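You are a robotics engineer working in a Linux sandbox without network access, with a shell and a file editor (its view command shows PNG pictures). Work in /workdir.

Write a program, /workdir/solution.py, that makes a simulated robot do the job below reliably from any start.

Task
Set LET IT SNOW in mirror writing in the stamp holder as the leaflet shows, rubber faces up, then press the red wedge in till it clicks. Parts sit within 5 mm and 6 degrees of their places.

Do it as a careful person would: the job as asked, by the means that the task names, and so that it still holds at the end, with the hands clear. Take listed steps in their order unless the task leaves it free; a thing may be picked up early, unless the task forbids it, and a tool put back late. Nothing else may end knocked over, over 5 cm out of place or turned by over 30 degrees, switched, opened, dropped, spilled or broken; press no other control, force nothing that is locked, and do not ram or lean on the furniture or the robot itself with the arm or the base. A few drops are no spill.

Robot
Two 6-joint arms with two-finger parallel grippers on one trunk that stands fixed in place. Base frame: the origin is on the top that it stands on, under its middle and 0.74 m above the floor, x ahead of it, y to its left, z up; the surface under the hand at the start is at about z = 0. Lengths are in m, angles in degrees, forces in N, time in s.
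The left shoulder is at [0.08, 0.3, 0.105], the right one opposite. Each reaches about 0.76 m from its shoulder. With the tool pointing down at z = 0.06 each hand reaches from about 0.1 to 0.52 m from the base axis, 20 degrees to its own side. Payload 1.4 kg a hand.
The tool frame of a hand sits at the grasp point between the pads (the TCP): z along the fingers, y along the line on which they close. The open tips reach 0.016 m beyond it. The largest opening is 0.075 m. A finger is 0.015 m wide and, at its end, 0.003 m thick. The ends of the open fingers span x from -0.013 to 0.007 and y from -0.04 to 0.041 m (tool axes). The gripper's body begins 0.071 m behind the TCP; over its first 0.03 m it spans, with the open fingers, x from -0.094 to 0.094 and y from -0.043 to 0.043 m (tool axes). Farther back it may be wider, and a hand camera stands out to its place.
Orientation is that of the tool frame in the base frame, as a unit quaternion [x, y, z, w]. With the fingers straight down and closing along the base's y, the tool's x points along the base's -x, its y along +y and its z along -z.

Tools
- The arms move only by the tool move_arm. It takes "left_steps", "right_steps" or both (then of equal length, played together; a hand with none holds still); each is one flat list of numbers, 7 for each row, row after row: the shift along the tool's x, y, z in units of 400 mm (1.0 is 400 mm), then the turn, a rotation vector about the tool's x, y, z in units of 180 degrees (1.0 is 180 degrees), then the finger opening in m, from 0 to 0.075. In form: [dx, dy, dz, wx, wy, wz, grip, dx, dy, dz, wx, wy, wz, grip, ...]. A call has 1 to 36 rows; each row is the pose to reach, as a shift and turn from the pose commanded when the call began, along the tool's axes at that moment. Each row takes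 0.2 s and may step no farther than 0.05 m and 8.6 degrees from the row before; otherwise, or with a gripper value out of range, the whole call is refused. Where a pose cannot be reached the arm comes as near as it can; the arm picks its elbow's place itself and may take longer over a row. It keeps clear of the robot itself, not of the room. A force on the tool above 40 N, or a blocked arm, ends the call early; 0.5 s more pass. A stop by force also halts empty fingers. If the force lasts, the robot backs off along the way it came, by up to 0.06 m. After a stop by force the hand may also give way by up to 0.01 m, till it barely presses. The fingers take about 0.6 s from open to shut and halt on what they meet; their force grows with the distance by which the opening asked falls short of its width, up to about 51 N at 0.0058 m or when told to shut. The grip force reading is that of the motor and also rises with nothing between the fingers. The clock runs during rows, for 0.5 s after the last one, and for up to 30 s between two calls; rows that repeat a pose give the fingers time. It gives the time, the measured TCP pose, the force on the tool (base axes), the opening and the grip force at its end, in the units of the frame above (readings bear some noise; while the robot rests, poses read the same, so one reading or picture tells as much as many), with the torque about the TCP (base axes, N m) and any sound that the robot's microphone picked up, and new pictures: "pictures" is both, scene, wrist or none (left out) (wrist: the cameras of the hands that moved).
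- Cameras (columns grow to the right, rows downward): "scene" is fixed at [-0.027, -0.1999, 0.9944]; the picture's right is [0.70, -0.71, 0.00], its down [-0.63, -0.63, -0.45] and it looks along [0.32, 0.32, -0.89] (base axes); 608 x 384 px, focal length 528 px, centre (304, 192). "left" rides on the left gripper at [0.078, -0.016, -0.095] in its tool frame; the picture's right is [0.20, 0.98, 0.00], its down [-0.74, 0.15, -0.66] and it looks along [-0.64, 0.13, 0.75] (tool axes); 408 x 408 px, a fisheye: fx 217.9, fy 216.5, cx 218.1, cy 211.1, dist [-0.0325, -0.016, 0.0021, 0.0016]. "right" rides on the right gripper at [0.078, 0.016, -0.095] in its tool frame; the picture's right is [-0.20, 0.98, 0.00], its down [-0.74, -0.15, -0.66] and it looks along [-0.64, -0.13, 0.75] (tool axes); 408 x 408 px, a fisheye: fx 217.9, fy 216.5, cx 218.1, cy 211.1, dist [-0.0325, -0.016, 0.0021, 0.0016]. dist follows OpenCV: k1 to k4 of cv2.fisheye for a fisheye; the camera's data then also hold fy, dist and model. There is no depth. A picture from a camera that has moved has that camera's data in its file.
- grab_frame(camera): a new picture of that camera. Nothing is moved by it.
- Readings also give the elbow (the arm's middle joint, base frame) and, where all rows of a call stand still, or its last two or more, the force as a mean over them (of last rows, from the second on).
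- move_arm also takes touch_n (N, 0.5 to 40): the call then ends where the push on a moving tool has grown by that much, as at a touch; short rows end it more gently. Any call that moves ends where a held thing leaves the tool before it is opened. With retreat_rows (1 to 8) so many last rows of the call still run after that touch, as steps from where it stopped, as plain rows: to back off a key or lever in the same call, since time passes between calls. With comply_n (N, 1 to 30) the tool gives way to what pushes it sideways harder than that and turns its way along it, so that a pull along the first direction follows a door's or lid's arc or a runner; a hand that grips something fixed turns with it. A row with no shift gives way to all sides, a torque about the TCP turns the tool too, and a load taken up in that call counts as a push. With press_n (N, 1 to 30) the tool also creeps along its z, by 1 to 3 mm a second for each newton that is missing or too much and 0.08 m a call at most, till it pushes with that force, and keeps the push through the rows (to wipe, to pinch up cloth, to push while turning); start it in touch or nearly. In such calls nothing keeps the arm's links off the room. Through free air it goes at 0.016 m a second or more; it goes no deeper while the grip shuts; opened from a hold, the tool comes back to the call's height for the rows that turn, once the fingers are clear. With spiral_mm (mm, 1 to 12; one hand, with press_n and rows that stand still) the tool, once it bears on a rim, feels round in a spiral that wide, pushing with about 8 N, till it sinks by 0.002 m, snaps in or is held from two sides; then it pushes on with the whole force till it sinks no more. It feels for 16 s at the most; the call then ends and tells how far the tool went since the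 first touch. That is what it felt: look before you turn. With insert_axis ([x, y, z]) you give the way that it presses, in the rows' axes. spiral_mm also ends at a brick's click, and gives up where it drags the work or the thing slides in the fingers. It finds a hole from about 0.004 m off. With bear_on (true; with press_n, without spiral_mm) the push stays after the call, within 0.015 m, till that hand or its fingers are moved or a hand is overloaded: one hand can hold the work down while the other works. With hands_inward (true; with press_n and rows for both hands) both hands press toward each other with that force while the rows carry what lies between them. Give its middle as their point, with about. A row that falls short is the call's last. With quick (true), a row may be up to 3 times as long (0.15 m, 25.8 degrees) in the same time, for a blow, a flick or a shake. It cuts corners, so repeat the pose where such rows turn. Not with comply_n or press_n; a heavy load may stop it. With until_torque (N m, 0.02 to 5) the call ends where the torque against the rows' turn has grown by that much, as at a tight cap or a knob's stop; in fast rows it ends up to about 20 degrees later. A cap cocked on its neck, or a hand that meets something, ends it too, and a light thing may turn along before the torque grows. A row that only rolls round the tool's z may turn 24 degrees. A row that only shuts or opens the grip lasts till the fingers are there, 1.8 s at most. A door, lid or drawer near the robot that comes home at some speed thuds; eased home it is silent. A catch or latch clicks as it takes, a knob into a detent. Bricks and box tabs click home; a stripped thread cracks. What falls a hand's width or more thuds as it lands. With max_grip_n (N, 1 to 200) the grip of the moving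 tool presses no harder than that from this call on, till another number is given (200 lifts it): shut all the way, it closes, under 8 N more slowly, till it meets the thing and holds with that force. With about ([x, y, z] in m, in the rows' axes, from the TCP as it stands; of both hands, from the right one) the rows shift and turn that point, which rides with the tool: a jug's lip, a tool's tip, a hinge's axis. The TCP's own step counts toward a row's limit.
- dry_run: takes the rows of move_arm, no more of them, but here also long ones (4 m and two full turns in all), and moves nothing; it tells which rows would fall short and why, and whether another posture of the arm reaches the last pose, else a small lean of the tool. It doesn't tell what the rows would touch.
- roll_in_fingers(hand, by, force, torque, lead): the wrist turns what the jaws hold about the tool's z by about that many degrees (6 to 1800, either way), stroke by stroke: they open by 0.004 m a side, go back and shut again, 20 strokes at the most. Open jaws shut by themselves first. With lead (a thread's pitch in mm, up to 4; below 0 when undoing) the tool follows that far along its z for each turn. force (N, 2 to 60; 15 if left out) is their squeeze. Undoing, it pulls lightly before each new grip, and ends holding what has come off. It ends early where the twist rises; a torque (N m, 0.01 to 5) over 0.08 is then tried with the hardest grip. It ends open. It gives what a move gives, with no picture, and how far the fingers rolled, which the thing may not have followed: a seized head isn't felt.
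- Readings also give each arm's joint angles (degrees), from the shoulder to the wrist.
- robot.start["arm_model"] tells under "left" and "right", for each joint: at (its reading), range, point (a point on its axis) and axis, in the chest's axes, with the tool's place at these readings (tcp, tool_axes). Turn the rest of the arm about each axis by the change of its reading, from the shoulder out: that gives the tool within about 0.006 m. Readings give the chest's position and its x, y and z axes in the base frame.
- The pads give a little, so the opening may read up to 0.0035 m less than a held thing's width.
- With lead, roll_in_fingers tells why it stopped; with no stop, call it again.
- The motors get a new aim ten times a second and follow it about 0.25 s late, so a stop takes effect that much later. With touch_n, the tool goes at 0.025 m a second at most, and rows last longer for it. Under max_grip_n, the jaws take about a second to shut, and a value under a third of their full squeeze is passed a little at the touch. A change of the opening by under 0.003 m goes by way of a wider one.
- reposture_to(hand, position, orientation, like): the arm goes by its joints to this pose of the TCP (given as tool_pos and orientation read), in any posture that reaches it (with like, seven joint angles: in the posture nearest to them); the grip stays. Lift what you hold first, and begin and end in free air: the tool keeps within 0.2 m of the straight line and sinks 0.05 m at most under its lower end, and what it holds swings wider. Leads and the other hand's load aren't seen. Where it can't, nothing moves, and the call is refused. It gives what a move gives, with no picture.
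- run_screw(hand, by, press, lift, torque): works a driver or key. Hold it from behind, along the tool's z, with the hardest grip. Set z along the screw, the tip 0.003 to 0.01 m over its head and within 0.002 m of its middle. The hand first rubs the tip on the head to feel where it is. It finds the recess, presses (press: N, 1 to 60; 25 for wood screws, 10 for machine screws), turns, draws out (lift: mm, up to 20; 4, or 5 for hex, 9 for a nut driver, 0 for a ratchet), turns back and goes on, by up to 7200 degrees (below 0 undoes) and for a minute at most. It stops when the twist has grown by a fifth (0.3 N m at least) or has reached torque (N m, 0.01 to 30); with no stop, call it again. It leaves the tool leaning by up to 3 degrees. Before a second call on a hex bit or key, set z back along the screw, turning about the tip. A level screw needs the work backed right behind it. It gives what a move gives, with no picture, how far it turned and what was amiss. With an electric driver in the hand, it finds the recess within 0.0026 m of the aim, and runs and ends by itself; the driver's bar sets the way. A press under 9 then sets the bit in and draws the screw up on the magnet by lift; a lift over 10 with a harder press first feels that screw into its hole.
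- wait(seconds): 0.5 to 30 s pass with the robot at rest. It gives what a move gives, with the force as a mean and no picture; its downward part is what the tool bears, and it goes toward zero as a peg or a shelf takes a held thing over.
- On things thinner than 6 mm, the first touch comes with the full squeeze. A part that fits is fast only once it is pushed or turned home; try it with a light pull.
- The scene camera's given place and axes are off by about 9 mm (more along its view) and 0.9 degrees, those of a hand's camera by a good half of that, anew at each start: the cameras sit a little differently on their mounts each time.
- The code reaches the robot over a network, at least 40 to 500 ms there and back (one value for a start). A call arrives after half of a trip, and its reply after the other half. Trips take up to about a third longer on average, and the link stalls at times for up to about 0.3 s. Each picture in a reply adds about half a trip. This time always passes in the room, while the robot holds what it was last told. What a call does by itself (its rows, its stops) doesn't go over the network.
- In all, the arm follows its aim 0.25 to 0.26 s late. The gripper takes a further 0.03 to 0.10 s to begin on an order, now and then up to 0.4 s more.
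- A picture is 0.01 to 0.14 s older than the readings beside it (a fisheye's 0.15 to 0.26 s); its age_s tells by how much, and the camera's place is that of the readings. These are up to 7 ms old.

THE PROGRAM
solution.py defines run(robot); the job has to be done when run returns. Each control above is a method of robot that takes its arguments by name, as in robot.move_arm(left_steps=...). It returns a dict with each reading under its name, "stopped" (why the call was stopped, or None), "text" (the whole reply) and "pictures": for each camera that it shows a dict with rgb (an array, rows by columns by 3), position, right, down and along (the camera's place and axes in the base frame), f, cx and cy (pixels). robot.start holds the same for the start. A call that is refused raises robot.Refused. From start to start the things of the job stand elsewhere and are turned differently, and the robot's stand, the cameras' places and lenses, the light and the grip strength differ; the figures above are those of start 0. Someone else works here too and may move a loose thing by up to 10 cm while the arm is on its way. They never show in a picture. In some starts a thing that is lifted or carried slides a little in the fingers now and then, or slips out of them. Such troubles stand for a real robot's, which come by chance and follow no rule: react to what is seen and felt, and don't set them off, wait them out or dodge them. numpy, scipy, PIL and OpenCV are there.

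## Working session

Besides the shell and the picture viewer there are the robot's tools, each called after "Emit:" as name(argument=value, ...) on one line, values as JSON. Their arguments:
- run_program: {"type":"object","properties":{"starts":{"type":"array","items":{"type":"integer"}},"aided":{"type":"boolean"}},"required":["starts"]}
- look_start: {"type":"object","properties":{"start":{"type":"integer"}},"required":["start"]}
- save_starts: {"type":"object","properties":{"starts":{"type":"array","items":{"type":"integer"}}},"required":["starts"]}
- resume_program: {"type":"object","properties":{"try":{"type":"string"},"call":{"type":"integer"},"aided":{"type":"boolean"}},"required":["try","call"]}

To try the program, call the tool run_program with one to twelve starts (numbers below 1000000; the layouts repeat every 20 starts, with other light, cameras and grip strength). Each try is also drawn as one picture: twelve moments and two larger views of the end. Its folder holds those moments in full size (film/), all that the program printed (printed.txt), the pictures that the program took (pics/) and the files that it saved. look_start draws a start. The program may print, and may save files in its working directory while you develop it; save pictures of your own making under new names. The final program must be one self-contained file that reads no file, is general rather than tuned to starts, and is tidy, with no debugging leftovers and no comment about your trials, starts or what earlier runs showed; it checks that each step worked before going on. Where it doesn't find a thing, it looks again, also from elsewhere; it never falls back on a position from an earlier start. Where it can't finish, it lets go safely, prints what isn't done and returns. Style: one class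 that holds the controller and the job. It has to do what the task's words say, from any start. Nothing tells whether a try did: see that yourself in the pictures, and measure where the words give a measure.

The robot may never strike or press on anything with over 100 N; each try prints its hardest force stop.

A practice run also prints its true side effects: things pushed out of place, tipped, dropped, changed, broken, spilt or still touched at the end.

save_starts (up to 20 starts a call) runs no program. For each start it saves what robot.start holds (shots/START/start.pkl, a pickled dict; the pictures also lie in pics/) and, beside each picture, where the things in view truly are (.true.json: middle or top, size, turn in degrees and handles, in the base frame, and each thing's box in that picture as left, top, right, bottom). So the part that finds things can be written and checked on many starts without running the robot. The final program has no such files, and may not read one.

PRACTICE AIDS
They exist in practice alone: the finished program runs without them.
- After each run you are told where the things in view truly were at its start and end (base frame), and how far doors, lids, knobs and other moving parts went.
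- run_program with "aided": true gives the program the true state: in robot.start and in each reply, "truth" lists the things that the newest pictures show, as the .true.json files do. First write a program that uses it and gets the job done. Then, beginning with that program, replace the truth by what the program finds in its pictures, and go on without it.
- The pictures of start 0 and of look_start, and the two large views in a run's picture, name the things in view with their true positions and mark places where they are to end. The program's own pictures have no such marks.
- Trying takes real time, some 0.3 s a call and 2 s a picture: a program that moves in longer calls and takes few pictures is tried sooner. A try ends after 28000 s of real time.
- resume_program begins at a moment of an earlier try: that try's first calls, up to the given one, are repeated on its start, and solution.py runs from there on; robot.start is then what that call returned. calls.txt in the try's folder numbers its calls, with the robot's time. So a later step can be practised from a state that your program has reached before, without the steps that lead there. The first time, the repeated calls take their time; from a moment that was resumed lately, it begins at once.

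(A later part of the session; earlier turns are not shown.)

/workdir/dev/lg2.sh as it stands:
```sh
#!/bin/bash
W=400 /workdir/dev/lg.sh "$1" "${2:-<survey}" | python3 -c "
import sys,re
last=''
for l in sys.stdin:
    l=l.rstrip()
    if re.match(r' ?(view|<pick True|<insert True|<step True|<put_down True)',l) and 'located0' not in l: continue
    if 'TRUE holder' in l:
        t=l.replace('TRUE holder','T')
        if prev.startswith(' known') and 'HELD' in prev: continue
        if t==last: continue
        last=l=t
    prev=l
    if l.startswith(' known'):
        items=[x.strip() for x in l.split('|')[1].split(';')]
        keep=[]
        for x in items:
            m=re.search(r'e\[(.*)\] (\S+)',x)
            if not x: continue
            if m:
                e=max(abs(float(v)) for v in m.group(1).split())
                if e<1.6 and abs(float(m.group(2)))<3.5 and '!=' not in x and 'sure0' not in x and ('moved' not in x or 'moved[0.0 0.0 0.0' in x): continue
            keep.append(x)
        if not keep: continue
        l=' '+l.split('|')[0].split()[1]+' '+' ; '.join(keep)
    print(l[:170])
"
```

```bash
cd /workdir/dev; ls; wc -l p[0-9]_*.py; cat p8_job.py
```

```text
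005_start17.pkl
005_start2.pkl
D.pkl
V.pkl
a.txt
a1.py
a2.py
a3.py
a4.py
a5.py
a6.py
a7.py
a8.py
b.txt
b1.py
b2.py
b3.py
b4.py
b5.py
b6.py
b7.py
b8.py
b9.py
base.py
c1.py
c10.py
c11.py
c12.py
c13.py
c2.py
c3.py
c4.py
c5.py
c6.py
c7.py
c8.py
c9.py
cam.py
db.py
ds.py
e1.py
e2.py
e3.py
ed.py
f1.py
f2.py
f3.py
f4.py
f5.py
f6.py
final_038.py
g1.py
g2.py
g3.py
g4.py
g5.py
grid.py
h1.py
h10.py
h11.py
h12.py
h13.py
h14.py
h15.py
h2.py
h3.py
h4.py
h5.py
h6.py
h7.py
h8.py
h9.py
hd.py
i1.py
i2.py
i2a.txt
i2b.txt
i3.py
i4.py
i5.py
i6.py
ikt.py
j1.py
j2.py
j3.py
lg.sh
lg2.sh
lg3.sh
lg4.sh
lib.py
m1.py
m2.py
m3.py
m4.py
m5.py
mont.py
p1_geo.py
p2_models.py
p3_vis.py
p4_board.py
p5_038.bak
p5_find.py
p6_arm.py
p7_plan.py
p8_038.bak
p8_job.py
r5608.pkl
replay.py
rs.sh
s.py
sol_033.py
sol_035.py
sol_036.py
sol_037.py
sol_039.py
t1.py
t2.py
t3.py
z_run.py
   151 p1_geo.py
    90 p2_models.py
   205 p3_vis.py
   111 p4_board.py
   416 p5_find.py
   176 p6_arm.py
    87 p7_plan.py
   750 p8_job.py
  1986 total

# ---------------------------------------------------------------- the job

SURVEY = [(0.27, -0.11), (0.27, 0.07), (0.09, 0.07), (0.09, -0.11)]
SEARCH = [(x, y) for x in (-0.33, -0.2, -0.07, 0.07, 0.2, 0.33) for y in (-0.19, -0.04, 0.11)]
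SIGHTS = turn("XY", [(0, -19), (25, -12), (-25, -12)]) @ UP
TRAVEL_HEIGHT = 0.066
PATIENCE = 160
GROUND = [(box(*extent), pose()) for extent in (
    [(-900, 900), (-900, 900), (-50, 0)], [(-310, 310), (-150, 150), (0, 9)], [(-900, 900), (380, 900), (0, 900)],
    [(-900, -680), (-900, 900), (0, 900)], [(680, 900), (-900, 900), (0, 900)])]


class StampSetter:
    def __init__(self, robot):
        self.robot = robot
        self.arms, self.fixtures, self.parts = [], [], []
        self.holder = self.active = None
        self.reply = robot.start
        self.pictures, self.last_seen = 0, np.zeros(3)
        self.failed, self.dismissed = [], []
        self.count = self.expected = self.attempts = 0
        self.checked = self.locked = False

    # -------- moving

    def command(self, arm, steps, **options):
        """Sends steps of the tool with the arm's opening. Tells whether they ran to their end."""
        rows = np.c_[steps[:, :3] / 0.4, steps[:, 3:] / np.pi, np.full(len(steps), arm.opening)]
        try:
            self.reply = self.robot.move_arm(**{arm.side + "_steps": rows.ravel().tolist()}, **options)
        except self.robot.Refused:
            return False
        for each in self.arms:
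            take_reading(each, tool_reading(self.reply, each.side))
        if any(sound in str(self.reply.get("heard")) for sound in ("snap", "click")) and self.expected >= len(LINE):
            self.locked = True
        return not self.reply["stopped"]

    def width(self, arm):
        return self.reply[arm.side + "_gripper_width"]

    def bears(self, arm, force=7):
        """Whether the hand, or what it holds, has come down on something."""
        return bool(self.reply["stopped"]) or self.reply[arm.side + "_contact_force"][2] > force

    def drive(self, arm, joints, stride=0.04, fine=False):
        """Takes the arm through rows of joint angles. Tells whether it went unstopped."""
        path = [arm.aim]
        for tool in chain(arm, joints)[0]:
            path += between(path[-1], tool, stride)
        path = path[1:] + (tremor(arm, path[-1]) if fine else [])
        while path:
            steps = np.array([offset(inverse(arm.aim) @ T, pose()) for T in path[:36]])
            jumps = np.linalg.norm(np.diff(steps[:, 3:], axis=0), axis=1) > np.radians(8.5)
            n = np.append(jumps, True).argmax() + 1
            if not self.command(arm, steps[:n]):
                arm.aim = tool_pose(arm)
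                return False
            arm.aim, path = path[n - 1], path[n:]
        arm.play = arm.play * (not fine)
        return True

    def hold(self, arm, opening, rows=2, **options):
        arm.opening = opening
        self.command(arm, np.zeros((rows, 6)), **options)

    def glide(self, arm, goal, stride=0.004, fine=False):
        """Moves the hand in a straight line; tells by how much the fingertips miss the goal."""
        self.drive(arm, joints_for(arm, shifted(goal, arm.trim)[None]), stride, fine)
        return apply(goal, TIP) - apply(hand_pose(arm), TIP)

    def settle(self, arm, goal, tolerance):
        """Comes down on a goal in free air until the lag of the joints on that way is made up.
        The tolerance is in mm, along and across the fingers' blades and in height."""
        axes = turn("z", heading(goal[:, 1]) - 90)
        for gain in (0.9, 0.6, 0.5, 0.5, 0.5, 0.5):
            self.glide(arm, shifted(goal, 0.012 * UP), 0.015, fine=True)
            miss = self.glide(arm, goal)
            size = np.abs(miss @ axes / tolerance).max() / MM
            if self.bears(arm, 7 if miss[2] < -1 * MM else 20):
                return False
            if size < 1 or np.linalg.norm(arm.trim + miss) > 0.015:
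                break
            arm.trim = arm.trim + gain * miss * (1, 1, 0.5)
        return size < 1.8

    def bodies(self, without=None):
        """Everything known in the room but one part."""
        return self.fixtures + bodies_of(p for p in [*self.parts, self.holder] if p is not without)

    def room(self, hand, opening, without=None, held=None):
        """How near the hand, and the part that it holds, come to anything at this pose."""
        bodies = self.bodies(without) + GROUND
        fingers, body = [clearance(apply(hand, points), bodies).min() for points in hand_outline(opening)]
        load = clearance(apply(hand @ held.grasp, MODELS[held.kind].points), bodies).min() if held else np.inf
        return min(fingers, body - 1 * MM, load)

    def above(self, arm, hand):
        """The hand pose straight above, at which the fingers and their load pass over everything."""
        points = hand_outline(arm.opening)[0]
        if arm.held:
            points = np.vstack([points, apply(arm.held.grasp, MODELS[arm.held.kind].points * 1.1)])
        return within_reach(arm, shifted(hand, max(TRAVEL_HEIGHT - apply(hand, points)[:, 2].min(), 0) * UP))

    def rise(self, arm):
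        start = hand_pose(arm)
        top = self.above(arm, start)
        if top is None or gap(top, start)[0] < 5 * MM:
            return True
        path = [within_reach(arm, shifted(start, step[:3, 3] - start[:3, 3])) for step in between(start, top, 0.015)]
        return self.drive(arm, joints_for(arm, pose(None, arm.trim) @ [T for T in path if T is not None]))

    def route(self, arm, goal):
        """Hand poses that lead to the goal with room to spare, or None."""
        start = hand_pose(arm)
        q = joints_for(arm, np.array([start, goal]))
        share = np.linspace(0, 1, int(max(gap(start, goal)[0] / 0.03, np.abs(q[1] - q[0]).max() / 6)) + 2)[1:]
        turns = (camera_poses(arm, q[0] + np.outer(share, q[1] - q[0]), 0.0, arm.errors) @ arm.hand)[:, :3, :3]
        needed = min(8 * MM, *[self.room(T, arm.opening, held=arm.held) - 1 * MM for T in (start, goal)])
        a, b = [(T - arm.stand)[:2, 3] @ (1, 1j) for T in (start, goal)]
        for pull, lift in ((0, 0), (0, 0.025), (0.05, 0.025), (0.1, 0.05), (-0.05, 0.03)):
            bump = np.sin(np.pi * share)
            spot = (abs(a) + share * (abs(b) - abs(a)) - pull * bump) * np.exp(1j * (np.angle(a) + share * np.angle(b / a)))
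            places = np.c_[spot.real, spot.imag, start[2, 3] + share * (goal - start)[2, 3] + lift * bump]
            path = [within_reach(arm, pose(R, p + arm.stand[:3, 3])) for R, p in zip(turns[:-1], places)]
            if all(T is not None and self.room(T, arm.opening, held=arm.held) > needed for T in path):
                return path + [goal]
        return None

    def travel(self, arm, goal):
        """Takes the hand over the parts to the goal, with the other hand out of the way."""
        if self.active and self.active is not arm:
            self.park(self.active)
        self.active = arm
        if goal is None or not self.rise(arm):
            return False
        arm.trim = 2 * MM * unit((goal - arm.stand)[:3, 3] * (1, 1, 0)) - 1 * MM * UP
        if gap(tool_pose(arm), arm.aim)[0] > 9 * MM:
            self.hold(arm, arm.opening, rows=5)
            arm.aim = tool_pose(arm)
        path = self.route(arm, goal)
        if path is None and self.park(arm):
            self.active, path = arm, self.route(arm, goal)
        return path is not None and self.drive(arm, joints_for(arm, np.array(path)))

    def park(self, arm):
        """Draws the hand back, to its own side as far as the table's end allows."""
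        aside = np.sign(arm.foot[1]) * np.clip(0.48 - abs(arm.stand[0, 3]), 0, 0.15)
        self.rise(arm)
        path = self.route(arm, arm.stand @ pose(turn("z", heading((0.17, aside))) @ DOWN, (0.17, aside, 0.15)))
        self.active = None
        return path is not None and self.drive(arm, joints_for(arm, np.array(path)))

    # -------- looking

    def viewpoint(self, arm, target, distance, direction):
        """A pose from which the camera looks at the target about along the direction, and how far off it is."""
        angles = lattice(np.arange(-45, 31, 7.5), np.arange(-40, 41, 20), np.arange(-105, 106, 15), range(3)).reshape(-1, 4)
        hands = np.tile(np.eye(4), (len(angles), 1, 1))
        hands[:, :3, :3] = turn("z", heading(target - arm.stand[:3, 3])) @ turn("YXZ", angles[:, :3]) @ DOWN
        sights = np.einsum("nij,nj->ni", hands[:, :3, :3], SIGHTS[angles[:, 3].astype(int)])
        hands[:, :3, 3] = target - distance * sights - hands[:, :3, :3] @ inverse(arm.hand)[:3, 3]
        cost = np.degrees(np.arccos((sights @ direction).clip(-1, 1))) + 12 * (angles[:, 3] > 0)
        cost += 0.1 * np.abs(joints_for(arm, hands) - arm.q).max(1) + 0.1 * np.abs(angles[:, 1])
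        usable = (leeway(arm, hands) > 5) & (hands[:, 2, 3] > TRAVEL_HEIGHT + (0.04 if arm.held else 0.016))
        for i in sorted(np.nonzero(usable)[0], key=cost.item)[:80]:
            if self.room(hands[i], arm.opening) > 15 * MM:
                return cost[i], hands[i]
        return np.inf, None

    def picture(self, arm):
        self.hold(arm, arm.opening, rows=3, pictures="wrist")
        view = make_view(self.reply["pictures"][arm.side])
        calibrate(arm, view)
        self.pictures += 1
        view.number, view.width = self.pictures, self.width(arm)
        view.fingers = [(s, view.T @ arm.hand) for s in hand_model(view.width).solids]
        return view

    def look_at(self, target, distance=0.19, direction=-UP):
        """A picture of the target by the hand that is best placed for it, or None."""
        options = [(*self.viewpoint(arm, target, distance, direction), arm) for arm in self.arms]
        _, goal, arm = min(options, key=lambda option: option[0] + 8 * (option[2] is not self.active))
        arm.opening = arm.opening if arm.held else 0.075
        return self.observe(arm) if self.travel(arm, goal) else None

    def observe(self, arm):
        """Takes a picture and brings all that it shows up to date."""
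        view = self.picture(arm)
        if arm.held:
            self.follow_load(arm, view)
        if self.holder:
            self.follow_holder(view)
        for part in list(self.parts):
            self.follow(part, view)
        if self.holder:
            self.extend_line(view)
        if len(self.parts) + bool(arm.held) <= len(STOCK) or any(part.kind is None for part in self.parts):
            self.add_letters(view)
        return view

    def follow_load(self, arm, view):
        """Checks how the part sits in the fingers, and notes it where it has slid or turned."""
        part, hand = arm.held, view.T @ arm.hand
        found = find_load(view, part.kind, hand @ part.grasp, hand, self.bodies())
        part.sure = found is not None
        if part.sure:
            part.grasp = inverse(hand) @ found
        view.fingers += [(box((-12, 12), (-13, 13), (-16, 16)), hand @ part.grasp)]

    def follow_holder(self, view):
        """Keeps track of the holder and what is in it; it counts as lost where it is not seen in its place."""
        old, sights, others = self.holder.T, [(view, MODELS["holder"])], self.bodies(self.holder)
        local = apply(inverse(old), view.T[:3, 3])
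        if np.hypot(max(abs(local[0]) - 0.1, 0), local[1]) > 0.14:
            return
        found = fit(sights, old, freedom((2, 3, 0.02), (0.02, 0.01, 1), old[:3, :3]), others)
        if found.count < 90:
            return
        if found.edges < 0.45 or old[2, 2] < 1:
            free = fit(sights, old, freedom((2, 3, 0.5), (0.7, 0.2, 1), old[:3, :3]), others)
            found = free if free.edges > found.edges + 0.04 else found
        found.T = levelled(found.T)
        if found.edges < 0.3 or end_in_place([view], found.T, others) is False:
            self.parts = [part for part in self.parts if not in_channel(part.T, self.holder)]
            self.holder = None
            return
        for part in self.parts:
            if in_channel(part.T, self.holder):
                part.T = found.T @ inverse(old) @ part.T
        self.holder.T, self.holder.seen = found.T, view.number

    def confirms(self, part, found, view, others):
        if found.match:
            return found.match > 0.72 and (part.seated or merit(found) > 1.1)
        least = 0.15 if in_channel(found.T, self.holder) and part.kind == WEDGE else 0.3
        return found.edges > least and (colour_share([view], part.kind, found.T, others) or 0) > 0.75

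    def follow(self, part, view):
        """Updates a part that the picture shows well, and forgets it if it has gone."""
        if np.linalg.norm(view.T[:3, 3] - part.T[:3, 3]) > 0.22:
            return
        others = in_the_way(self.bodies(part), [view], part.T[:3, 3], 0.03)
        shown = seen(view, apply(part.T, MODELS[part.kind].points), []).mean()
        face = part.kind in STROKES and face_in_sight(view, part.T, others).mean() > 0.8
        if not face and (shown < 0.9 or part.kind in STROKES and part.T[2, 2] > 0.9):
            return
        if part.examined and leans(part, self.holder):
            found = fit_free([view], part.kind, part.T, others, 0.7, 1.5)
        else:
            found = fit_flat([view], part.kind, part.T, others, self.holder)
            if not (part.seated and self.confirms(part, found, view, others)):
                found = allow_lean([view], found, part.T, others, self.holder)
        if self.confirms(part, found, view, others):
            if face and not part.proofread and np.linalg.norm(view.T[:3, 3] - part.T[:3, 3]) < 0.18:
                part.proofread, found = True, proofread(view, found, others)
            part.T, part.seen = found.T, view.number
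            if found.kind != part.kind:
                self.add(found)
        elif found.match < 0.55 and (face or found.count > 25):
            self.last_seen = part.T[:3, 3]
            self.forget(part)
< truncated lines 394-584 >
...art from just above, grips it and lifts it."""
        arm, grasp = move.arm, move.grasp
        self.last_seen = part.T[:3, 3]
        arm.opening = grasp.width + 2 * move.slack
        if not self.travel(arm, self.above(arm, move.start @ grasp.T)):
            return False
        self.observe(arm)
        if not any(p is part for p in self.parts) or self.holder is None:
            return False
        part.T = min(twins(part), key=lambda T: gap(T, move.start)[1])
        distance, angle = gap(part.T, move.start)
        goal = part.T @ grasp.T
        if distance > 6 * MM or angle > 12 or self.room(goal, arm.opening, part) < 0.5 * MM:
            return False
        settled = self.settle(arm, shifted(goal, 0.016 * UP), (1.5, 1.5, 2.0))
        if not settled or np.linalg.norm(self.glide(arm, goal)) > 4.5 * MM:
            self.rise(arm)
            return False
        part.grasp = inverse(hand_pose(arm)) @ part.T
        part.grasp = pose(grasp.T[:3, :3].T, part.grasp[:3, 3] * (1, 0, 1))
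        self.hold(arm, grasp.width - 0.01)
        if not grasp.width - 5 * MM < self.width(arm) < grasp.width + 2 * MM:
            if self.width(arm) < grasp.width - 8 * MM and part.kind is None:
                self.forget(part)
                self.dismissed.append(part)
            part.examined = False
            self.hold(arm, grasp.width + 2 * move.slack)
            self.rise(arm)
            return False
        self.forget(part)
        arm.held, part.width, part.sure = part, grasp.width, False
        self.rise(arm)
        return self.holding(arm)

    def let_go(self, arm, slack):
        """Opens the fingers, draws back and looks at what was left."""
        part, arm.held = arm.held, None
        part.T = resting(part.kind, hand_pose(arm) @ part.grasp, self.holder)
        self.last_seen, part.examined = part.T[:3, 3], False
        self.hold(arm, part.width + 2 * slack)
        self.parts.append(part)
        self.rise(arm)
        self.observe(arm)

    def put_down(self, arm, goal, slack):
        """Sets the held part down on the board."""
        part = arm.held
        if not self.travel(arm, self.above(arm, goal @ inverse(part.grasp))) or not self.holding(arm):
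            return False
        planned = goal @ inverse(part.grasp)
        self.observe(arm)
        for hand in (goal @ inverse(part.grasp), planned):
            T = hand @ part.grasp
            hand = shifted(hand, (ground(T[:3, 3]) + np.abs(T[2, :3]) @ half_size(part.kind) - T[2, 3] + 0.5 * MM) * UP)
            spot_free = clearance(apply(T, MODELS[part.kind].points), self.bodies()).min() > 3 * MM
            if spot_free and leeway(arm, hand[None])[0] > 0 and self.room(hand, part.width + 2 * slack) > 0.5 * MM:
                self.settle(arm, shifted(hand, 0.008 * UP), (3, 3, 2))
                if self.glide(arm, hand)[2] < -6 * MM and not self.bears(arm):
                    return False
                if self.holding(arm):
                    self.let_go(arm, slack)
                return True
        return False

    def set_aside(self, arm):
        """Puts the held part down wherever there is room; as a last resort, lets go just above the board."""
        part = arm.held
        self.rise(arm)
        self.observe(arm)
        stops = np.array(self.stops(part, 6))
        costs = handling_costs([arm], [Record(T=inverse(part.grasp), cost=0)], stops)[0]
        costs += np.linalg.norm(stops[:, :3, 3] - hand_pose(arm)[:3, 3], axis=1) + (stops[:, 2, 2] < 0.9)
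        goals = (stops[i] for i in np.argsort(costs) if costs[i] < np.inf
                 and self.room(stops[i] @ inverse(part.grasp), part.width + 0.012) > 1 * MM)
        for goal in itertools.islice(goals, 3):
            if not self.holding(arm) or self.put_down(arm, goal, 6 * MM):
                return
        for T in sorted(stops[::72], key=lambda T: gap(T, hand_pose(arm))[0]):
            hand = pose(turn("z", heading((T - arm.stand)[:3, 3])) @ DOWN)
            hand = within_reach(arm, shifted(hand, T[:3, 3] - (hand @ part.grasp)[:3, 3]))
            if not self.holding(arm) or hand is not None and self.put_down(arm, hand @ part.grasp, 6 * MM):
                return

    def press(self, wedge):
        """Presses the wedge down with the closed fingertips until it clicks."""
        tilts = lattice(*[range(-30, 31, 10)] * 2).reshape(-1, 2)
        ways = [Record(T=pose(R, half_size(WEDGE)[2] * UP - R @ TIP), cost=0.1 * (yaw % 180 == 0))
                for yaw in (0, 90, 180, 270) for R in turn("z", yaw) @ DOWN @ turn("XY", tilts)]
        best = handling_costs(self.arms, ways, wedge.T[None]).argmin()
        arm, way = self.arms[best // len(ways)], ways[best % len(ways)]
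        if not self.travel(arm, self.above(arm, wedge.T @ way.T)):
            return
        self.observe(arm)
        if len(self.line()) < len(ORDER):
            return
        goal, up = self.line()[-1].T @ way.T, self.holder.T[:3, 2]
        self.hold(arm, 0.0)
        self.settle(arm, shifted(goal, 0.006 * up), (1.5, 1.5, 3))
        for depth in np.arange(0, 0.02, 0.003):
            self.glide(arm, shifted(goal, -depth * up))
            if self.locked and depth > 0 or self.bears(arm, 22):
                break
        self.glide(arm, shifted(goal, 0.012 * up), 0.008)
        self.rise(arm)

    def seat_of(self, arm, slot, margin=7 * MM):
        """Where the hand lowers the held part into the channel, a margin from the stamp before, and where it slides it to."""
        home = slot_pose(slot)
        before = self.occupant(slot - 1) if slot else None
        behind = (inverse(self.holder.T) @ before.T)[0, 3] - slot_pose(slot - 1)[0, 3] if before else 0.0
        if ORDER[slot] == WEDGE:
            entry, end = (behind - 2 * MM) / 2, 2.5 * MM
        else:
            entry, end = behind + margin, np.clip(0, behind - 9 * MM, behind) - 2 * MM
        return [self.holder.T @ shifted(home, (x, 0, 0.5 * MM)) @ inverse(arm.held.grasp) for x in (entry, end)]

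    def enter(self, arm, slot):
        """Lowers the held part into the channel. Gives the hand's pose at the slot, or None."""
        margin = 7 * MM
        for n in range(7):
            self.observe(arm)
            if self.holder is None or not arm.held.sure:
                return None
            up, (entry, end) = self.holder.T[:3, 2], self.seat_of(arm, slot, margin)
            reachable = leeway(arm, np.array([entry, end])).min() >= 0
            if not reachable or self.room(entry, arm.held.width + 0.01, held=arm.held) < -1 * MM:
                return None
            hover = shifted(entry, 0.019 * up)
            miss = (apply(hover, TIP) - apply(hand_pose(arm), TIP)) @ self.holder.T[:3, :3]
            if n and (np.abs(miss) < np.array([2.0, 1.1, 5]) * MM).all():
                arm.trim = arm.trim + self.holder.T[:3, :2] @ miss[:2] / 2
                if self.glide(arm, shifted(entry, 0.003 * up), 0.003) @ up > -5.5 * MM:
                    return end
            if not self.settle(arm, hover, (1.5, 0.8, 3)) and self.bears(arm):
                margin += 3 * MM
                self.rise(arm)
            if not self.holding(arm):
                return None
        return None

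    def insert(self, arm, slot):
        """Sets the held part in the channel and slides it up to the stamp before it, or the wedge up to the red stop."""
        if not self.travel(arm, self.above(arm, self.seat_of(arm, slot)[0])) or not self.holding(arm):
            return False
        if (end := self.enter(arm, slot)) is None:
            return False
        trim, up = arm.trim, self.holder.T[:3, 2]
        way = self.holder.T[:3, 0] * (1 if ORDER[slot] == WEDGE else -1)
        for _ in range(4):
            short = self.glide(arm, shifted(end, 0.003 * up), 0.002) @ way
            if short < 2 * MM:
                break
            arm.trim = arm.trim + min(short - 1 * MM, 3 * MM) * way
        if short > 6 * MM:
            arm.trim = trim
            return False
        self.glide(arm, shifted(end, -1 * MM * way), 0.002)
        if self.holding(arm):
            self.expected = slot + 1
            self.let_go(arm, 5 * MM)
        return True

    # -------- the steps of the job

    def in_slot(self, part, slot):
        """Whether the part sits well enough in the slot; the stamps after it push it home and square."""
        limits = [(7, 2.3, 2.5, 9)] * (len(LINE) - 1) + [(3.5, 2.3, 2.5, 6), (5, 3, 4.5, 10)]
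        *shift, angle = limits[slot]
        place = self.holder.T @ slot_pose(slot)
        near = (np.abs(apply(inverse(place), part.T[:3, 3])) < np.array(shift) * MM).all()
        return near and any(gap(T, place)[1] < angle for T in twins(part))

    def occupant(self, slot):
        return next((part for part in self.parts if part.kind == ORDER[slot] and self.in_slot(part, slot)), None)

    def line(self):
        """The parts that are in their places, from the grey end on."""
        return list(itertools.takewhile(bool, map(self.occupant, range(len(ORDER))))) if self.holder else []

    def inspect_line(self):
        """Looks along the whole channel."""
        for x in (-0.085, 0.0, 0.085):
            if self.holder:
                self.look_at(apply(self.holder.T, np.array([x, 0, 0.02])), 0.15)

    def carry(self, part, slot):
        """Brings a part one move nearer to its slot, or with no slot, upright onto the board."""
        move = self.plan(part, slot)
        if move is None:
            return self.make_room(part)
        if not self.pick(part, move):
            self.failed.append(move.start @ move.grasp.T)
        elif not (self.put_down(move.arm, move.goal, move.slack) if move.slot is None else self.insert(move.arm, slot)):
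            self.failed.append(move.goal @ move.grasp.T)

    def lock(self, wedge):
        """Presses the wedge in. If it will not click it is set anew, and after that taken to be upside down."""
        self.attempts += 1
        if self.attempts % 3:
            return self.press(wedge)
        wedge.examined, self.expected = True, len(LINE)
        if self.attempts % 2:
            return self.carry(wedge, len(LINE))
        wedge.T = wedge.T @ pose(turn("y", 180))

    def make_room(self, part):
        """Takes a closer look at a part that cannot be gripped, and then moves its neighbour away."""
        if not part.examined:
            return self.examine(part)
        movable = [p for p in self.parts if p is not part and not p.seated and p.kind not in SPARES]
        near = [p for p in movable if gap(p.T, part.T)[0] < 0.07]
        last = [p for p in self.line()[-1:] if gap(p.T, part.T)[0] < 0.045]
        for other in sorted(near, key=lambda p: gap(p.T, part.T)[0]) + last:
            move = self.plan(other, None)
            if move and self.pick(other, move):
                return self.put_down(move.arm, move.goal, move.slack)
        part.examined = False

    def step(self):
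        """Does the next thing that the job needs."""
        if self.holder is None:
            self.search(self.last_seen, lambda: self.holder is not None)
            return self.inspect_line()
        for arm in self.arms:
            if arm.held:
                return self.set_aside(arm)
        line = self.line()
        slot = len(line)
        for part in self.parts:
            part.seated = any(part is p for p in line)
        doubtful, self.expected = slot < self.expected, slot
        if doubtful or slot >= len(LINE) and not self.checked:
            self.checked = slot >= len(LINE)
            return self.inspect_line()
        if slot == len(ORDER):
            return self.lock(line[-1])
        known, self.count = self.count, len(self.parts)
        if self.count < known:
            self.search(self.last_seen, lambda: len(self.parts) >= known)
            self.count = len(self.parts)
            return
        place = self.holder.T @ slot_pose(slot)
        loose = sorted((p for p in self.parts if not p.seated), key=lambda p: gap(p.T, place)[0] + (p.T[2, 2] < 0.9))
        blocking = [p for p in loose if gap(p.T, place)[0] < 0.029
                    or beside_holder(p.T[:3, 3], self.holder) < 0 and (p.T[2, 2] < 0.9 or leans(p, self.holder))]
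        wanted = [p for p in loose if p.kind == ORDER[slot]] + [p for p in loose if p.kind is None]
        if not wanted:
            kinds = None, ORDER[slot]
            return self.search(self.last_seen, lambda: any(p.kind in kinds and not p.seated for p in self.parts))
        part = next((p for p in blocking if p is not wanted[0]), wanted[0])
        if not part.examined and part.kind in (None, WEDGE):
            return self.examine(part)
        if not part.examined and blocking:
            part.examined = True
            return self.look_at(part.T[:3, 3], 0.14)
        return self.carry(part, slot if part is wanted[0] and part.kind else None)

    def prepare(self, board):
        """Sets up the arms and what stands fixed round the board."""
        start, base = self.robot.start, inverse(board)
        self.arms = [make_arm(side, start, base) for side in ("left", "right")]
        self.fixtures = [(MODELS["leaflet"].solids[0], pose(None, (0, BOARD_HALF[1] + 0.01, 0))),
                         (box((206, 234), (-73, -47), (9, 19)), pose()),
                         (box((-55, 55), (-55, 55), (0, 45)), base), (box((-35, 35), (-35, 35), (0, 500)), base)]
        for arm in self.arms:
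            self.fixtures += [(box((-45, 45), (-45, 45), (0, 130)), arm.stand),
                              (box((-40, 40), (-104, 104), (0, 8)), arm.stand)]

    def work(self):
        """Goes step by step until the wedge has clicked, or until many steps have brought no progress."""
        scenes = itertools.chain([self.reply], (self.robot.grab_frame(camera="scene") for _ in range(5)))
        boards = (find_board(make_view(scene["pictures"]["scene"])) for scene in scenes)
        board = next((board for board in boards if board is not None), None)
        if board is None:
            return
        self.prepare(board)
        self.survey()
        longest = effort = 0
        while not self.locked and effort < PATIENCE:
            before = self.pictures
            self.step()
            effort = 0 if len(self.line()) > longest else effort + 1 + self.pictures - before
            longest = max(longest, len(self.line()))

    def finish(self):
        """Empties the hands, checks the result, and draws both arms back."""
        for arm in self.arms:
            if arm.held:
                self.set_aside(arm)
        self.inspect_line()
        for arm in self.arms:
            self.park(arm)
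        missing = [kind for slot, kind in enumerate(ORDER) if not (self.holder and self.occupant(slot))]
        if missing or not self.locked:
            print("Not done. Not seen in place:", ", ".join(missing) or "nothing", "- wedge locked:", self.locked)
        else:
            print("Done: the line is set and the wedge has clicked.")
```

```bash
cd /workdir/dev; sed -n 248,445p p8_job.py
```

```text
            return
        if part.examined and leans(part, self.holder):
            found = fit_free([view], part.kind, part.T, others, 0.7, 1.5)
        else:
            found = fit_flat([view], part.kind, part.T, others, self.holder)
            if not (part.seated and self.confirms(part, found, view, others)):
                found = allow_lean([view], found, part.T, others, self.holder)
        if self.confirms(part, found, view, others):
            if face and not part.proofread and np.linalg.norm(view.T[:3, 3] - part.T[:3, 3]) < 0.18:
                part.proofread, found = True, proofread(view, found, others)
            part.T, part.seen = found.T, view.number
            if found.kind != part.kind:
                self.add(found)
        elif found.match < 0.55 and (face or found.count > 25):
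            self.last_seen = part.T[:3, 3]
            self.forget(part)

    def extend_line(self, view):
        """Notes parts that the picture shows in the next places of the line."""
        while (slot := len(self.line())) < len(ORDER):
            T = self.holder.T @ slot_pose(slot)
            others = self.fixtures + bodies_of(p for p in self.parts if gap(p.T, T)[0] > 0.014)
            found = fit_flat([view], ORDER[slot], T, others, self.holder)
            top = apply(found.T, lattice((-5, 0, 5), (-8, 0, 8), [16]).reshape(-1, 3) * MM)
            in_sight = seen(view, top, others).all() and gap(view.T, T)[0] < 0.22
            red = self.expected > slot and is_red(sample(view.image, project(view, top))).all()
            if not (in_sight and self.in_slot(found, slot) and (red if found.kind == WEDGE else found.match > 0.8)):
                return
            self.add(found).seated = True

    def forget(self, part):
        self.parts = [other for other in self.parts if other is not part]

    def add(self, found):
        """Notes a part. A loose one that was known in its place, or is now one too many, has moved."""
        self.parts = [part for part in self.parts if gap(part.T, found.T)[0] > 0.014]
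        kind, alike = found.kind, [part for part in self.parts if part.kind == found.kind]
        if kind and len(alike) >= [*STOCK, WEDGE].count(kind):
            oldest = min(alike, key=lambda part: (part.seated, part.seen))
            if oldest.seated and kind != WEDGE:
                kind = None
            else:
                self.forget(oldest)
        self.parts.append(Record(kind=kind, T=found.T, seen=self.pictures, examined=False, proofread=False, seated=False))
        return self.parts[-1]

    def add_letters(self, view):
        known = bodies_of([self.holder, *(part for part in self.parts if part.kind)])
        for found in find_letters(view, self.fixtures + known, self.holder):
            self.add(found)

    def add_holder(self, views):
        """Looks for the holder. Whatever had been noted where it lies was a piece of it, or has to be seen anew."""
        if (T := find_holder(views, self.fixtures)) is not None:
            self.holder = Record(kind="holder", T=T, seen=0)
            self.parts = [part for part in self.parts if beside_holder(part.T[:3, 3], self.holder) > 0]

    def add_blocks(self, views, kind, count):
        """Notes the likeliest few of the wedge, or of stamps whose letters do not show."""
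        if count <= 0:
            return
        others = self.bodies()
        blocks = [find_block(views, kind, spot, others, self.holder) for spot in odd_spots(views, others, kind == WEDGE)[:25]]
        if self.holder:
            blocks.append(find_stray(views, kind, others, self.holder))
        for found in sorted(filter(None, blocks), key=merit, reverse=True):
            if count > 0 and all(gap(part.T, found.T)[0] > 0.018 for part in self.parts + self.dismissed):
                self.add(found)
                count -= 1

    def take_stock(self, views):
        """Finds in the pictures whatever is missing."""
        if self.holder is None:
            self.add_holder(views)
        for view in views:
            if sum(part.kind in STROKES for part in self.parts) < len(STOCK):
                self.add_letters(view)
        if self.holder:
            self.add_blocks(views, WEDGE, 1 - sum(part.kind == WEDGE for part in self.parts))
            self.add_blocks(views, None, len(STOCK) - sum(part.kind != WEDGE for part in self.parts))

    def survey(self):
        """Photographs the whole board with both hands, which also calibrates them."""
        views = []
        self.park(self.arms[1])
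        for arm in self.arms:
            own = []
            for n, (x, y) in enumerate(SURVEY):
                arm.opening = 0.036 if n == 1 else 0.075
                self.travel(arm, self.viewpoint(arm, np.array([-np.sign(arm.foot[1]) * x, y, 0.02]), 0.2, -UP)[1])
                own.append(self.picture(arm))
            find_fingers(arm, own)
            for view in own:
                view.fingers = [(s, view.T @ arm.hand) for s in hand_model(view.width).solids]
            views += [view for view in own if view.located]
        self.fixtures[0] = (MODELS["leaflet"].solids[0], find_leaflet(views).T)
        self.take_stock(views)
        if self.holder is None:
            self.search(np.zeros(3), lambda: self.holder is not None)
            self.take_stock(views)

    def search(self, near, found):
        """Looks from place to place, beginning near the given one, until found() holds."""
        views = []
        for spot in [near[:2], *sorted(SEARCH, key=lambda spot: np.linalg.norm(spot - near[:2]))]:
            view = self.look_at(np.r_[spot, 0.02], 0.2)
            if view:
                views = views[-2:] + [view]
                self.take_stock(views)
            if found():
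                return
        self.dismissed = []

    def examine(self, part):
        """Looks at a block from its sides until it is clear which way it lies."""
        views, block, spot = [], None, part.T[:3, 3]
        self.forget(part)
        self.last_seen = spot
        awkward = part.kind == WEDGE or beside_holder(spot, self.holder) < 0.015 or leans(part, self.holder)
        sides = [s * part.T[:3, k] for k in (2, 1, 0) for s in (1, -1) if abs(part.T[2, k]) < 0.7]
        for n, side in enumerate(sides):
            self.fixtures.append((MODELS[part.kind].solids[0], part.T))
            views += filter(None, [self.look_at(spot, 0.17, unit(-side * (1, 1, 0) - 1.15 * UP))])
            self.fixtures.pop()
            self.parts = [other for other in self.parts if gap(other.T, part.T)[0] > 0.012]
            if self.holder is None:
                break
            if not views or awkward and n < min(2, len(sides) - 1):
                continue
            arguments = views, WEDGE if part.kind == WEDGE else None, spot, self.bodies(), self.holder
            block = awkward and find_leaning(*arguments) or find_block(*arguments)
            block = block and orient(views, block, self.bodies(), self.holder)
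            if block and block.kind in STROKES:
                break
        if not block and part.kind not in STROKES:
            return self.dismissed.append(part)
        found = block or part
        self.add(found).examined = True
        if self.parts[-1].kind != found.kind:
            self.inspect_line()

    # -------- planning

    def stops(self, part, ways):
        """Poses in which the part can be set down with nothing near it: upright, and then lying in so many ways."""
        points = lattice(np.arange(-0.26, 0.27, 0.02), np.arange(-0.12, 0.11, 0.02), [0.018]).reshape(-1, 3)
        room = clearance(points, self.bodies(part))
        spots = []
        for i in np.argsort(-room + 1e-3 * np.linalg.norm(points - part.T[:3, 3], axis=1)):
            if room[i] > 0.022 and all(np.linalg.norm(points[i] - spot) > 0.055 for spot in spots):
                spots.append(points[i])
        return [resting(part.kind, pose(turn("z", yaw) @ R, spot), None)
                for spot in spots[:20] for R in [np.eye(3), *LYING][:ways] for yaw in range(0, 360, 30)]

    def plan(self, part, slot):
        """The first move of the cheapest way to bring the part to a slot, or just upright onto the board."""
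        for ways, slack, retreat in ((0, 6, 0), (1, 6, 0), (6, 6, 0), (6, 3.5, 0), (6, 3.5, 5)):
            stops, grasps = self.stops(part, ways), grasps_for(part.kind, retreat * MM)
            plans = [self.plan_over(part, T, slot, stops, grasps, slack * MM) for T in twins(part)]
            if any(plans):
                return min(filter(None, plans), key=lambda move: move.cost)
        return None

    def plan_over(self, part, start, slot, stops, grasps, slack):
        places = np.array([start, start if slot is None else self.holder.T @ slot_pose(slot), *stops])
        detour = np.linalg.norm(places[:, None, :3, 3] - places[:2, :3, 3], axis=2).sum(1)
        take = handling_costs(self.arms, grasps, places)
        give = take + detour
        give[:, 0] = np.inf
        give[[slot is None or not g.for_holder for g in grasps] * len(self.arms), 1] = np.inf
        upright = (places[:, 2, 2] > 0.9) & (np.arange(len(places)) > 1)
        final = np.where(upright if slot is None else np.arange(len(places)) == 1, 0, np.inf)
        checked = set()
        for _ in range(400):
            cost, moves = cheapest_moves(take, give, final, upright | (np.arange(len(places)) > 1))
            if not np.isfinite(cost):
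                return None
            fresh = {(row, place) for move in moves for place, row in (move[:2], move[2:])} - checked
            if not fresh:
                _, row, place, other = moves[0]
                grasp = grasps[row % len(grasps)]
                goal = places[place] @ grasps[other % len(grasps)].T @ inverse(grasp.T)
                return Record(cost=cost, arm=self.arms[row // len(grasps)], start=start, grasp=grasp, slack=slack,
                              goal=goal, slot=slot if place == 1 else None)
            for row, place in fresh:
                grasp = grasps[row % len(grasps)]
                hand, opening = places[place] @ grasp.T, grasp.width + 2 * slack
                room = min(self.room(shifted(hand, z * UP), opening, part) for z in (0, 0.015))
                penalty = np.inf if room < 1.8 * MM else 0.2 * (room < 4 * MM) * (place != 1)
                penalty += 2 * (place == 0 and self.room(hand, grasp.width, part) < 0.5 * MM)
                penalty += 0.6 * sum(np.dot(gap(hand, T), (1 / MM, 1)) < 20 for T in self.failed)
                for same in range(row % len(grasps), len(take), len(grasps)):
                    take[same, place] += penalty
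                    give[same, place] += penalty
                    checked.add((same, place))
        return None

    # -------- handling
```

```bash
cd /workdir/dev; cat t2.py; cat m1.py; cat z_run.py; cat lg3.sh lg4.sh; ls ../runs | tail -30; grep -c "" /dev/null; grep -l "sound pop" ../runs/*/log.txt
```

```text
import pickle,time,traceback
class Spy:
    def __init__(s,robot):
        s.r=robot; s.start=robot.start; s.f=open('log.txt','w'); s.truth={}; s.B=None; s.n=0; s.t=0; s.frames=[]; s.fresh={}
        s.note(robot.start)
    def log(s,*a): print(*a,file=s.f,flush=True)
    def note(s,r):
        tr=r.get('truth') or []
        for t in tr:
            if 'board' in t['name'] and s.B is None:
                s.B=pose(turn('z',t['yaw']),t['centre']); s.B[2,3]=0
        if tr: s.fresh=tr
    def true_parts(s):
        out=[]
        for t in s.fresh:
            n=t['name']; k={'stamp holder':'holder','locking wedge':WEDGE,'snowflake stamp':'*'}.get(n) or (n[7].upper() if n.startswith('letter') else None)
            if k and s.B is not None: out.append((k,inverse(s.B)@pose(turn('z',t['yaw']),t['centre']),t.get('tilt',0)))
        return out
    def move_arm(s,**k):
        r=s.r.move_arm(**k); s.n+=1; s.note(r) if r.get('pictures') else 0; s.t=r['t']; side=[x for x in k if x.endswith('_steps')][0][:-6]
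        snd=['sound '+str(r['heard'])] if r.get('heard') else []
        s.log(f"      #{s.n} t{r['t']:.1f} {side[0]} rows{len(k[side+'_steps'])//7} F{np.round(r[side+'_contact_force'],0)} w{r[side+'_gripper_width']*1e3:.1f} g{r[side+'_grip_force']:.0f}",r['stopped'] or '',*snd)
        return r
    def grab_frame(s,**k):
        r=s.r.grab_frame(**k); s.n+=1; s.note(r); return r
    def __getattr__(s,n): return getattr(s.r,n)
def f6(A,B): return ' '.join(f'{x:.1f}' for x in offset(A,B)*np.r_[[1e3]*3,[57.3]*3])
def short(x):
    if isinstance(x,Record):
        if hasattr(x,'side'): return x.side
        if hasattr(x,'slack'): return f'move({x.arm.side} c{x.cost:.2f} w{x.grasp.width*1e3:.0f} slot{x.slot} to{(x.goal[:2,3]*1e3).round()})'
        if hasattr(x,'kind'): return f'{x.kind}@{(x.T[:3,3]*1e3).round(1)}/{heading(x.T[:,0]):.0f}/up{x.T[2,2]:.2f}'
        if hasattr(x,'number'): return f'view{x.number}'
    if isinstance(x,np.ndarray): return str(((x[:3,3] if x.shape==(4,4) else x)*1e3).round(1)) if x.size<=16 else '..'
    if isinstance(x,float): return f'{x:.4g}'
    return str(x)[:30]
def traced(job,spy,names):
    depth=[0]
    def wrap(name):
        f=getattr(job,name)
        def g(*a,**k):
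            spy.log(' '*depth[0]+name,*map(short,a)); depth[0]+=1; t0=time.process_time()
            try: r=f(*a,**k)
            finally: depth[0]-=1
            extra=''
            if name=='glide': extra='miss '+f6(hand_pose(a[0]),a[1])
            spy.log(' '*depth[0]+'<'+name,short(r),f'{time.process_time()-t0:.1f}s',extra)
            if name in('observe','survey'): report(job,spy,r,a[0] if a else None)
            return r
        setattr(job,name,g)
    for n in names:
        if hasattr(job,n): wrap(n)
    st=job.step
    def step():
        dump(job,spy); return st()
    job.step=step
    pic=job.picture
    def picture(arm):
        spy.prior=arm.held.grasp.copy() if arm.held else None; before=hand_pose(arm); q0=arm.q.copy(); v=pic(arm)
        spy.log(f'      view{v.number} call#{spy.n} located{int(v.located)} surprise',f6(v.T@arm.hand,before),'after',f6(v.T@arm.hand,hand_pose(arm)))
        spy.frames.append(Record(**{k:x for k,x in vars(v).items() if k not in('image','tensor','pixels','usable')},truth=spy.true_parts(),prior=spy.prior,hand=arm.hand,side=arm.side))
        return v
    job.picture=picture
def report(job,spy,view,arm):
    tp=spy.true_parts(); out=[]
    things=[(p,p.T,'') for p in [*job.parts,job.holder] if p and view and p.seen==view.number]
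    if arm and arm.held: things.append((arm.held,view.T@arm.hand@arm.held.grasp,f'HELD sure{int(arm.held.sure)} moved[{f6(arm.held.grasp,spy.prior)}] '))
    for p,T,tag in things:
        c=[t for t in tp if gap(t[1],T)[0]<0.02]
        if c:
            k,U,tilt=min(c,key=lambda t:gap(t[1],T)[0]); d=(T[:3,3]-U[:3,3])*1e3; dy=(heading(T[:,0])-heading(U[:,0])+90)%180-90
            if tag or k!=p.kind or np.abs(d).max()>0.8 or abs(dy)>1.5 or k=='holder': out.append(f"{tag}{p.kind}{'' if k==p.kind else '!='+k} e{d.round(1)} {dy:.1f} tilt{tilt}")
        elif tp: out.append(f'{tag}{p.kind} notruth')
    spy.log('        known',''.join(str(p.kind or '?')[0] for p in job.parts),'|',' ; '.join(out))
    if spy.frames and view:
        spy.frames[-1].parts=[(p.kind,p.T) for p in [*job.parts,job.holder] if p]+([(arm.held.kind,view.T@arm.hand@arm.held.grasp)] if arm.held else [])
    H=[t[1] for t in tp if t[0]=='holder']
    if H:
        inside_=[(k,inverse(H[0])@U,tilt) for k,U,tilt in tp if k!='holder' and (np.abs((inverse(H[0])@U)[:3,3])<(.13,.02,.04)).all()]
        spy.log('        TRUE holder',short(H[0]),f'{heading(H[0][:,0]):.1f}',*[f'{k}{(U[:3,3]*1e3).round(1)}{heading(U[:,0]):.0f}/{t}' for k,U,t in sorted(inside_,key=lambda x:x[1][0,3])[-2:]])
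NAMES='finish set_aside make_room inspect_line survey step plan pick insert put_down let_go glide travel observe examine search look_at park recover lock press verify clear'.split()
def dump(job,spy):
    pickle.dump(({k:v for k,v in vars(job).items() if k not in('robot','reply') and not callable(v)},spy.B,spy.n),open(f'state{spy.n}.pkl','wb'))
def restore(job,spy,path):
    d,spy.B,spy.n=pickle.load(open(path,'rb')); vars(job).update(d); job.reply=spy.start
    for p in job.parts+[a.held for a in job.arms if a.held]: p.proofread=getattr(p,'proofread',False)
def run(robot):
    np.set_printoptions(precision=2,suppress=True,linewidth=200)
    spy=Spy(robot); job=StampSetter(spy); traced(job,spy,NAMES)
    try:
        dev_main(job,spy)
    except Exception:
        spy.log(traceback.format_exc()); print(traceback.format_exc()[-600:])
    pickle.dump(spy.frames,open('frames.pkl','wb'))
    print('t',spy.t,'calls',spy.n,'pics',job.pictures,'cpu',round(time.process_time()))
def dev_main(job,spy):
    job.work(); job.finish()


def run(robot):
    job = StampSetter(robot)
    try:
        job.work()
    finally:
        job.finish()
#!/bin/bash
# detailed log: lg3.sh RUN [from-regex]
sed -n "/${2:-.}/,\$p" /workdir/runs/$1*/log.txt | grep -v "observe\|travel\|^ *glide\|rows12\|<look_at\|plan\|^step\|<step\|let_go\|park" | sed 's/  */ /g; s/ after .*//' | awk '/^ #/{h=$4" "$5" "$6" "$7" "$8; if($0~/sound|stopp/)print; next} /<glide/{print "   g",$(NF-5),$(NF-4),$(NF-3),$(NF-1),h; next} /known/{sub(/\|.*HELD/,"| HELD")} {print}' | cut -c1-150
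#!/bin/bash
# only what is out of the ordinary
/workdir/dev/lg2.sh "$1" "$2" | grep -v "^ {\|<step\|<plan move\|look_at\|<inspect\|<examine\|<search\|<finish\|<press\|<make_room\|<set_aside" | python3 -c "
import sys,re
for l in sys.stdin:
    l=l.rstrip().replace('-0.0','0.0')
    if 'HELD' in l and 'sure1 moved[0.0 0.0 0.0' in l and '!=' not in l:
        m=re.search(r'HELD.*e\[(.*)\] (\S+)',l)
        if m and max(abs(float(v)) for v in m.group(1).split())<2.5 and abs(float(m.group(2)))<3: continue
    if l.startswith(' T ['):
        m=re.findall(r'\[(\S+) (\S+) (\S+)\]\S+/(\d+)',l.replace('[ ','['))
        if all(abs((float(x)+110+10)%20-10)<2.5 and abs(float(y))<1.5 and abs(float(z)-15)<1.5 and int(t)<3 for x,y,z,t in m): continue
    l=re.sub(r'move\((\w)\w+ c(\S+) w\d+ slot(\w+) to.*',r'\1 c\2 >\3',l)
    if l.startswith(' insert'): continue
    print(l[:130])
"
035_start219
036_start300
036_start302
036_start305
036_start309
036_start314
036_start317
037_start401
037_start403
037_start404
037_start407
037_start408
037_start412
037_start416
037_start418
038_start5100
038_start5221
038_start5343
038_start5464
038_start5587
038_start5608
038_start5729
038_start5852
038_start5974
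038_start6016
040_start5100
040_start5221
040_start5343
040_start5608
040_start5729
0
../runs/040_start5100/log.txt
```

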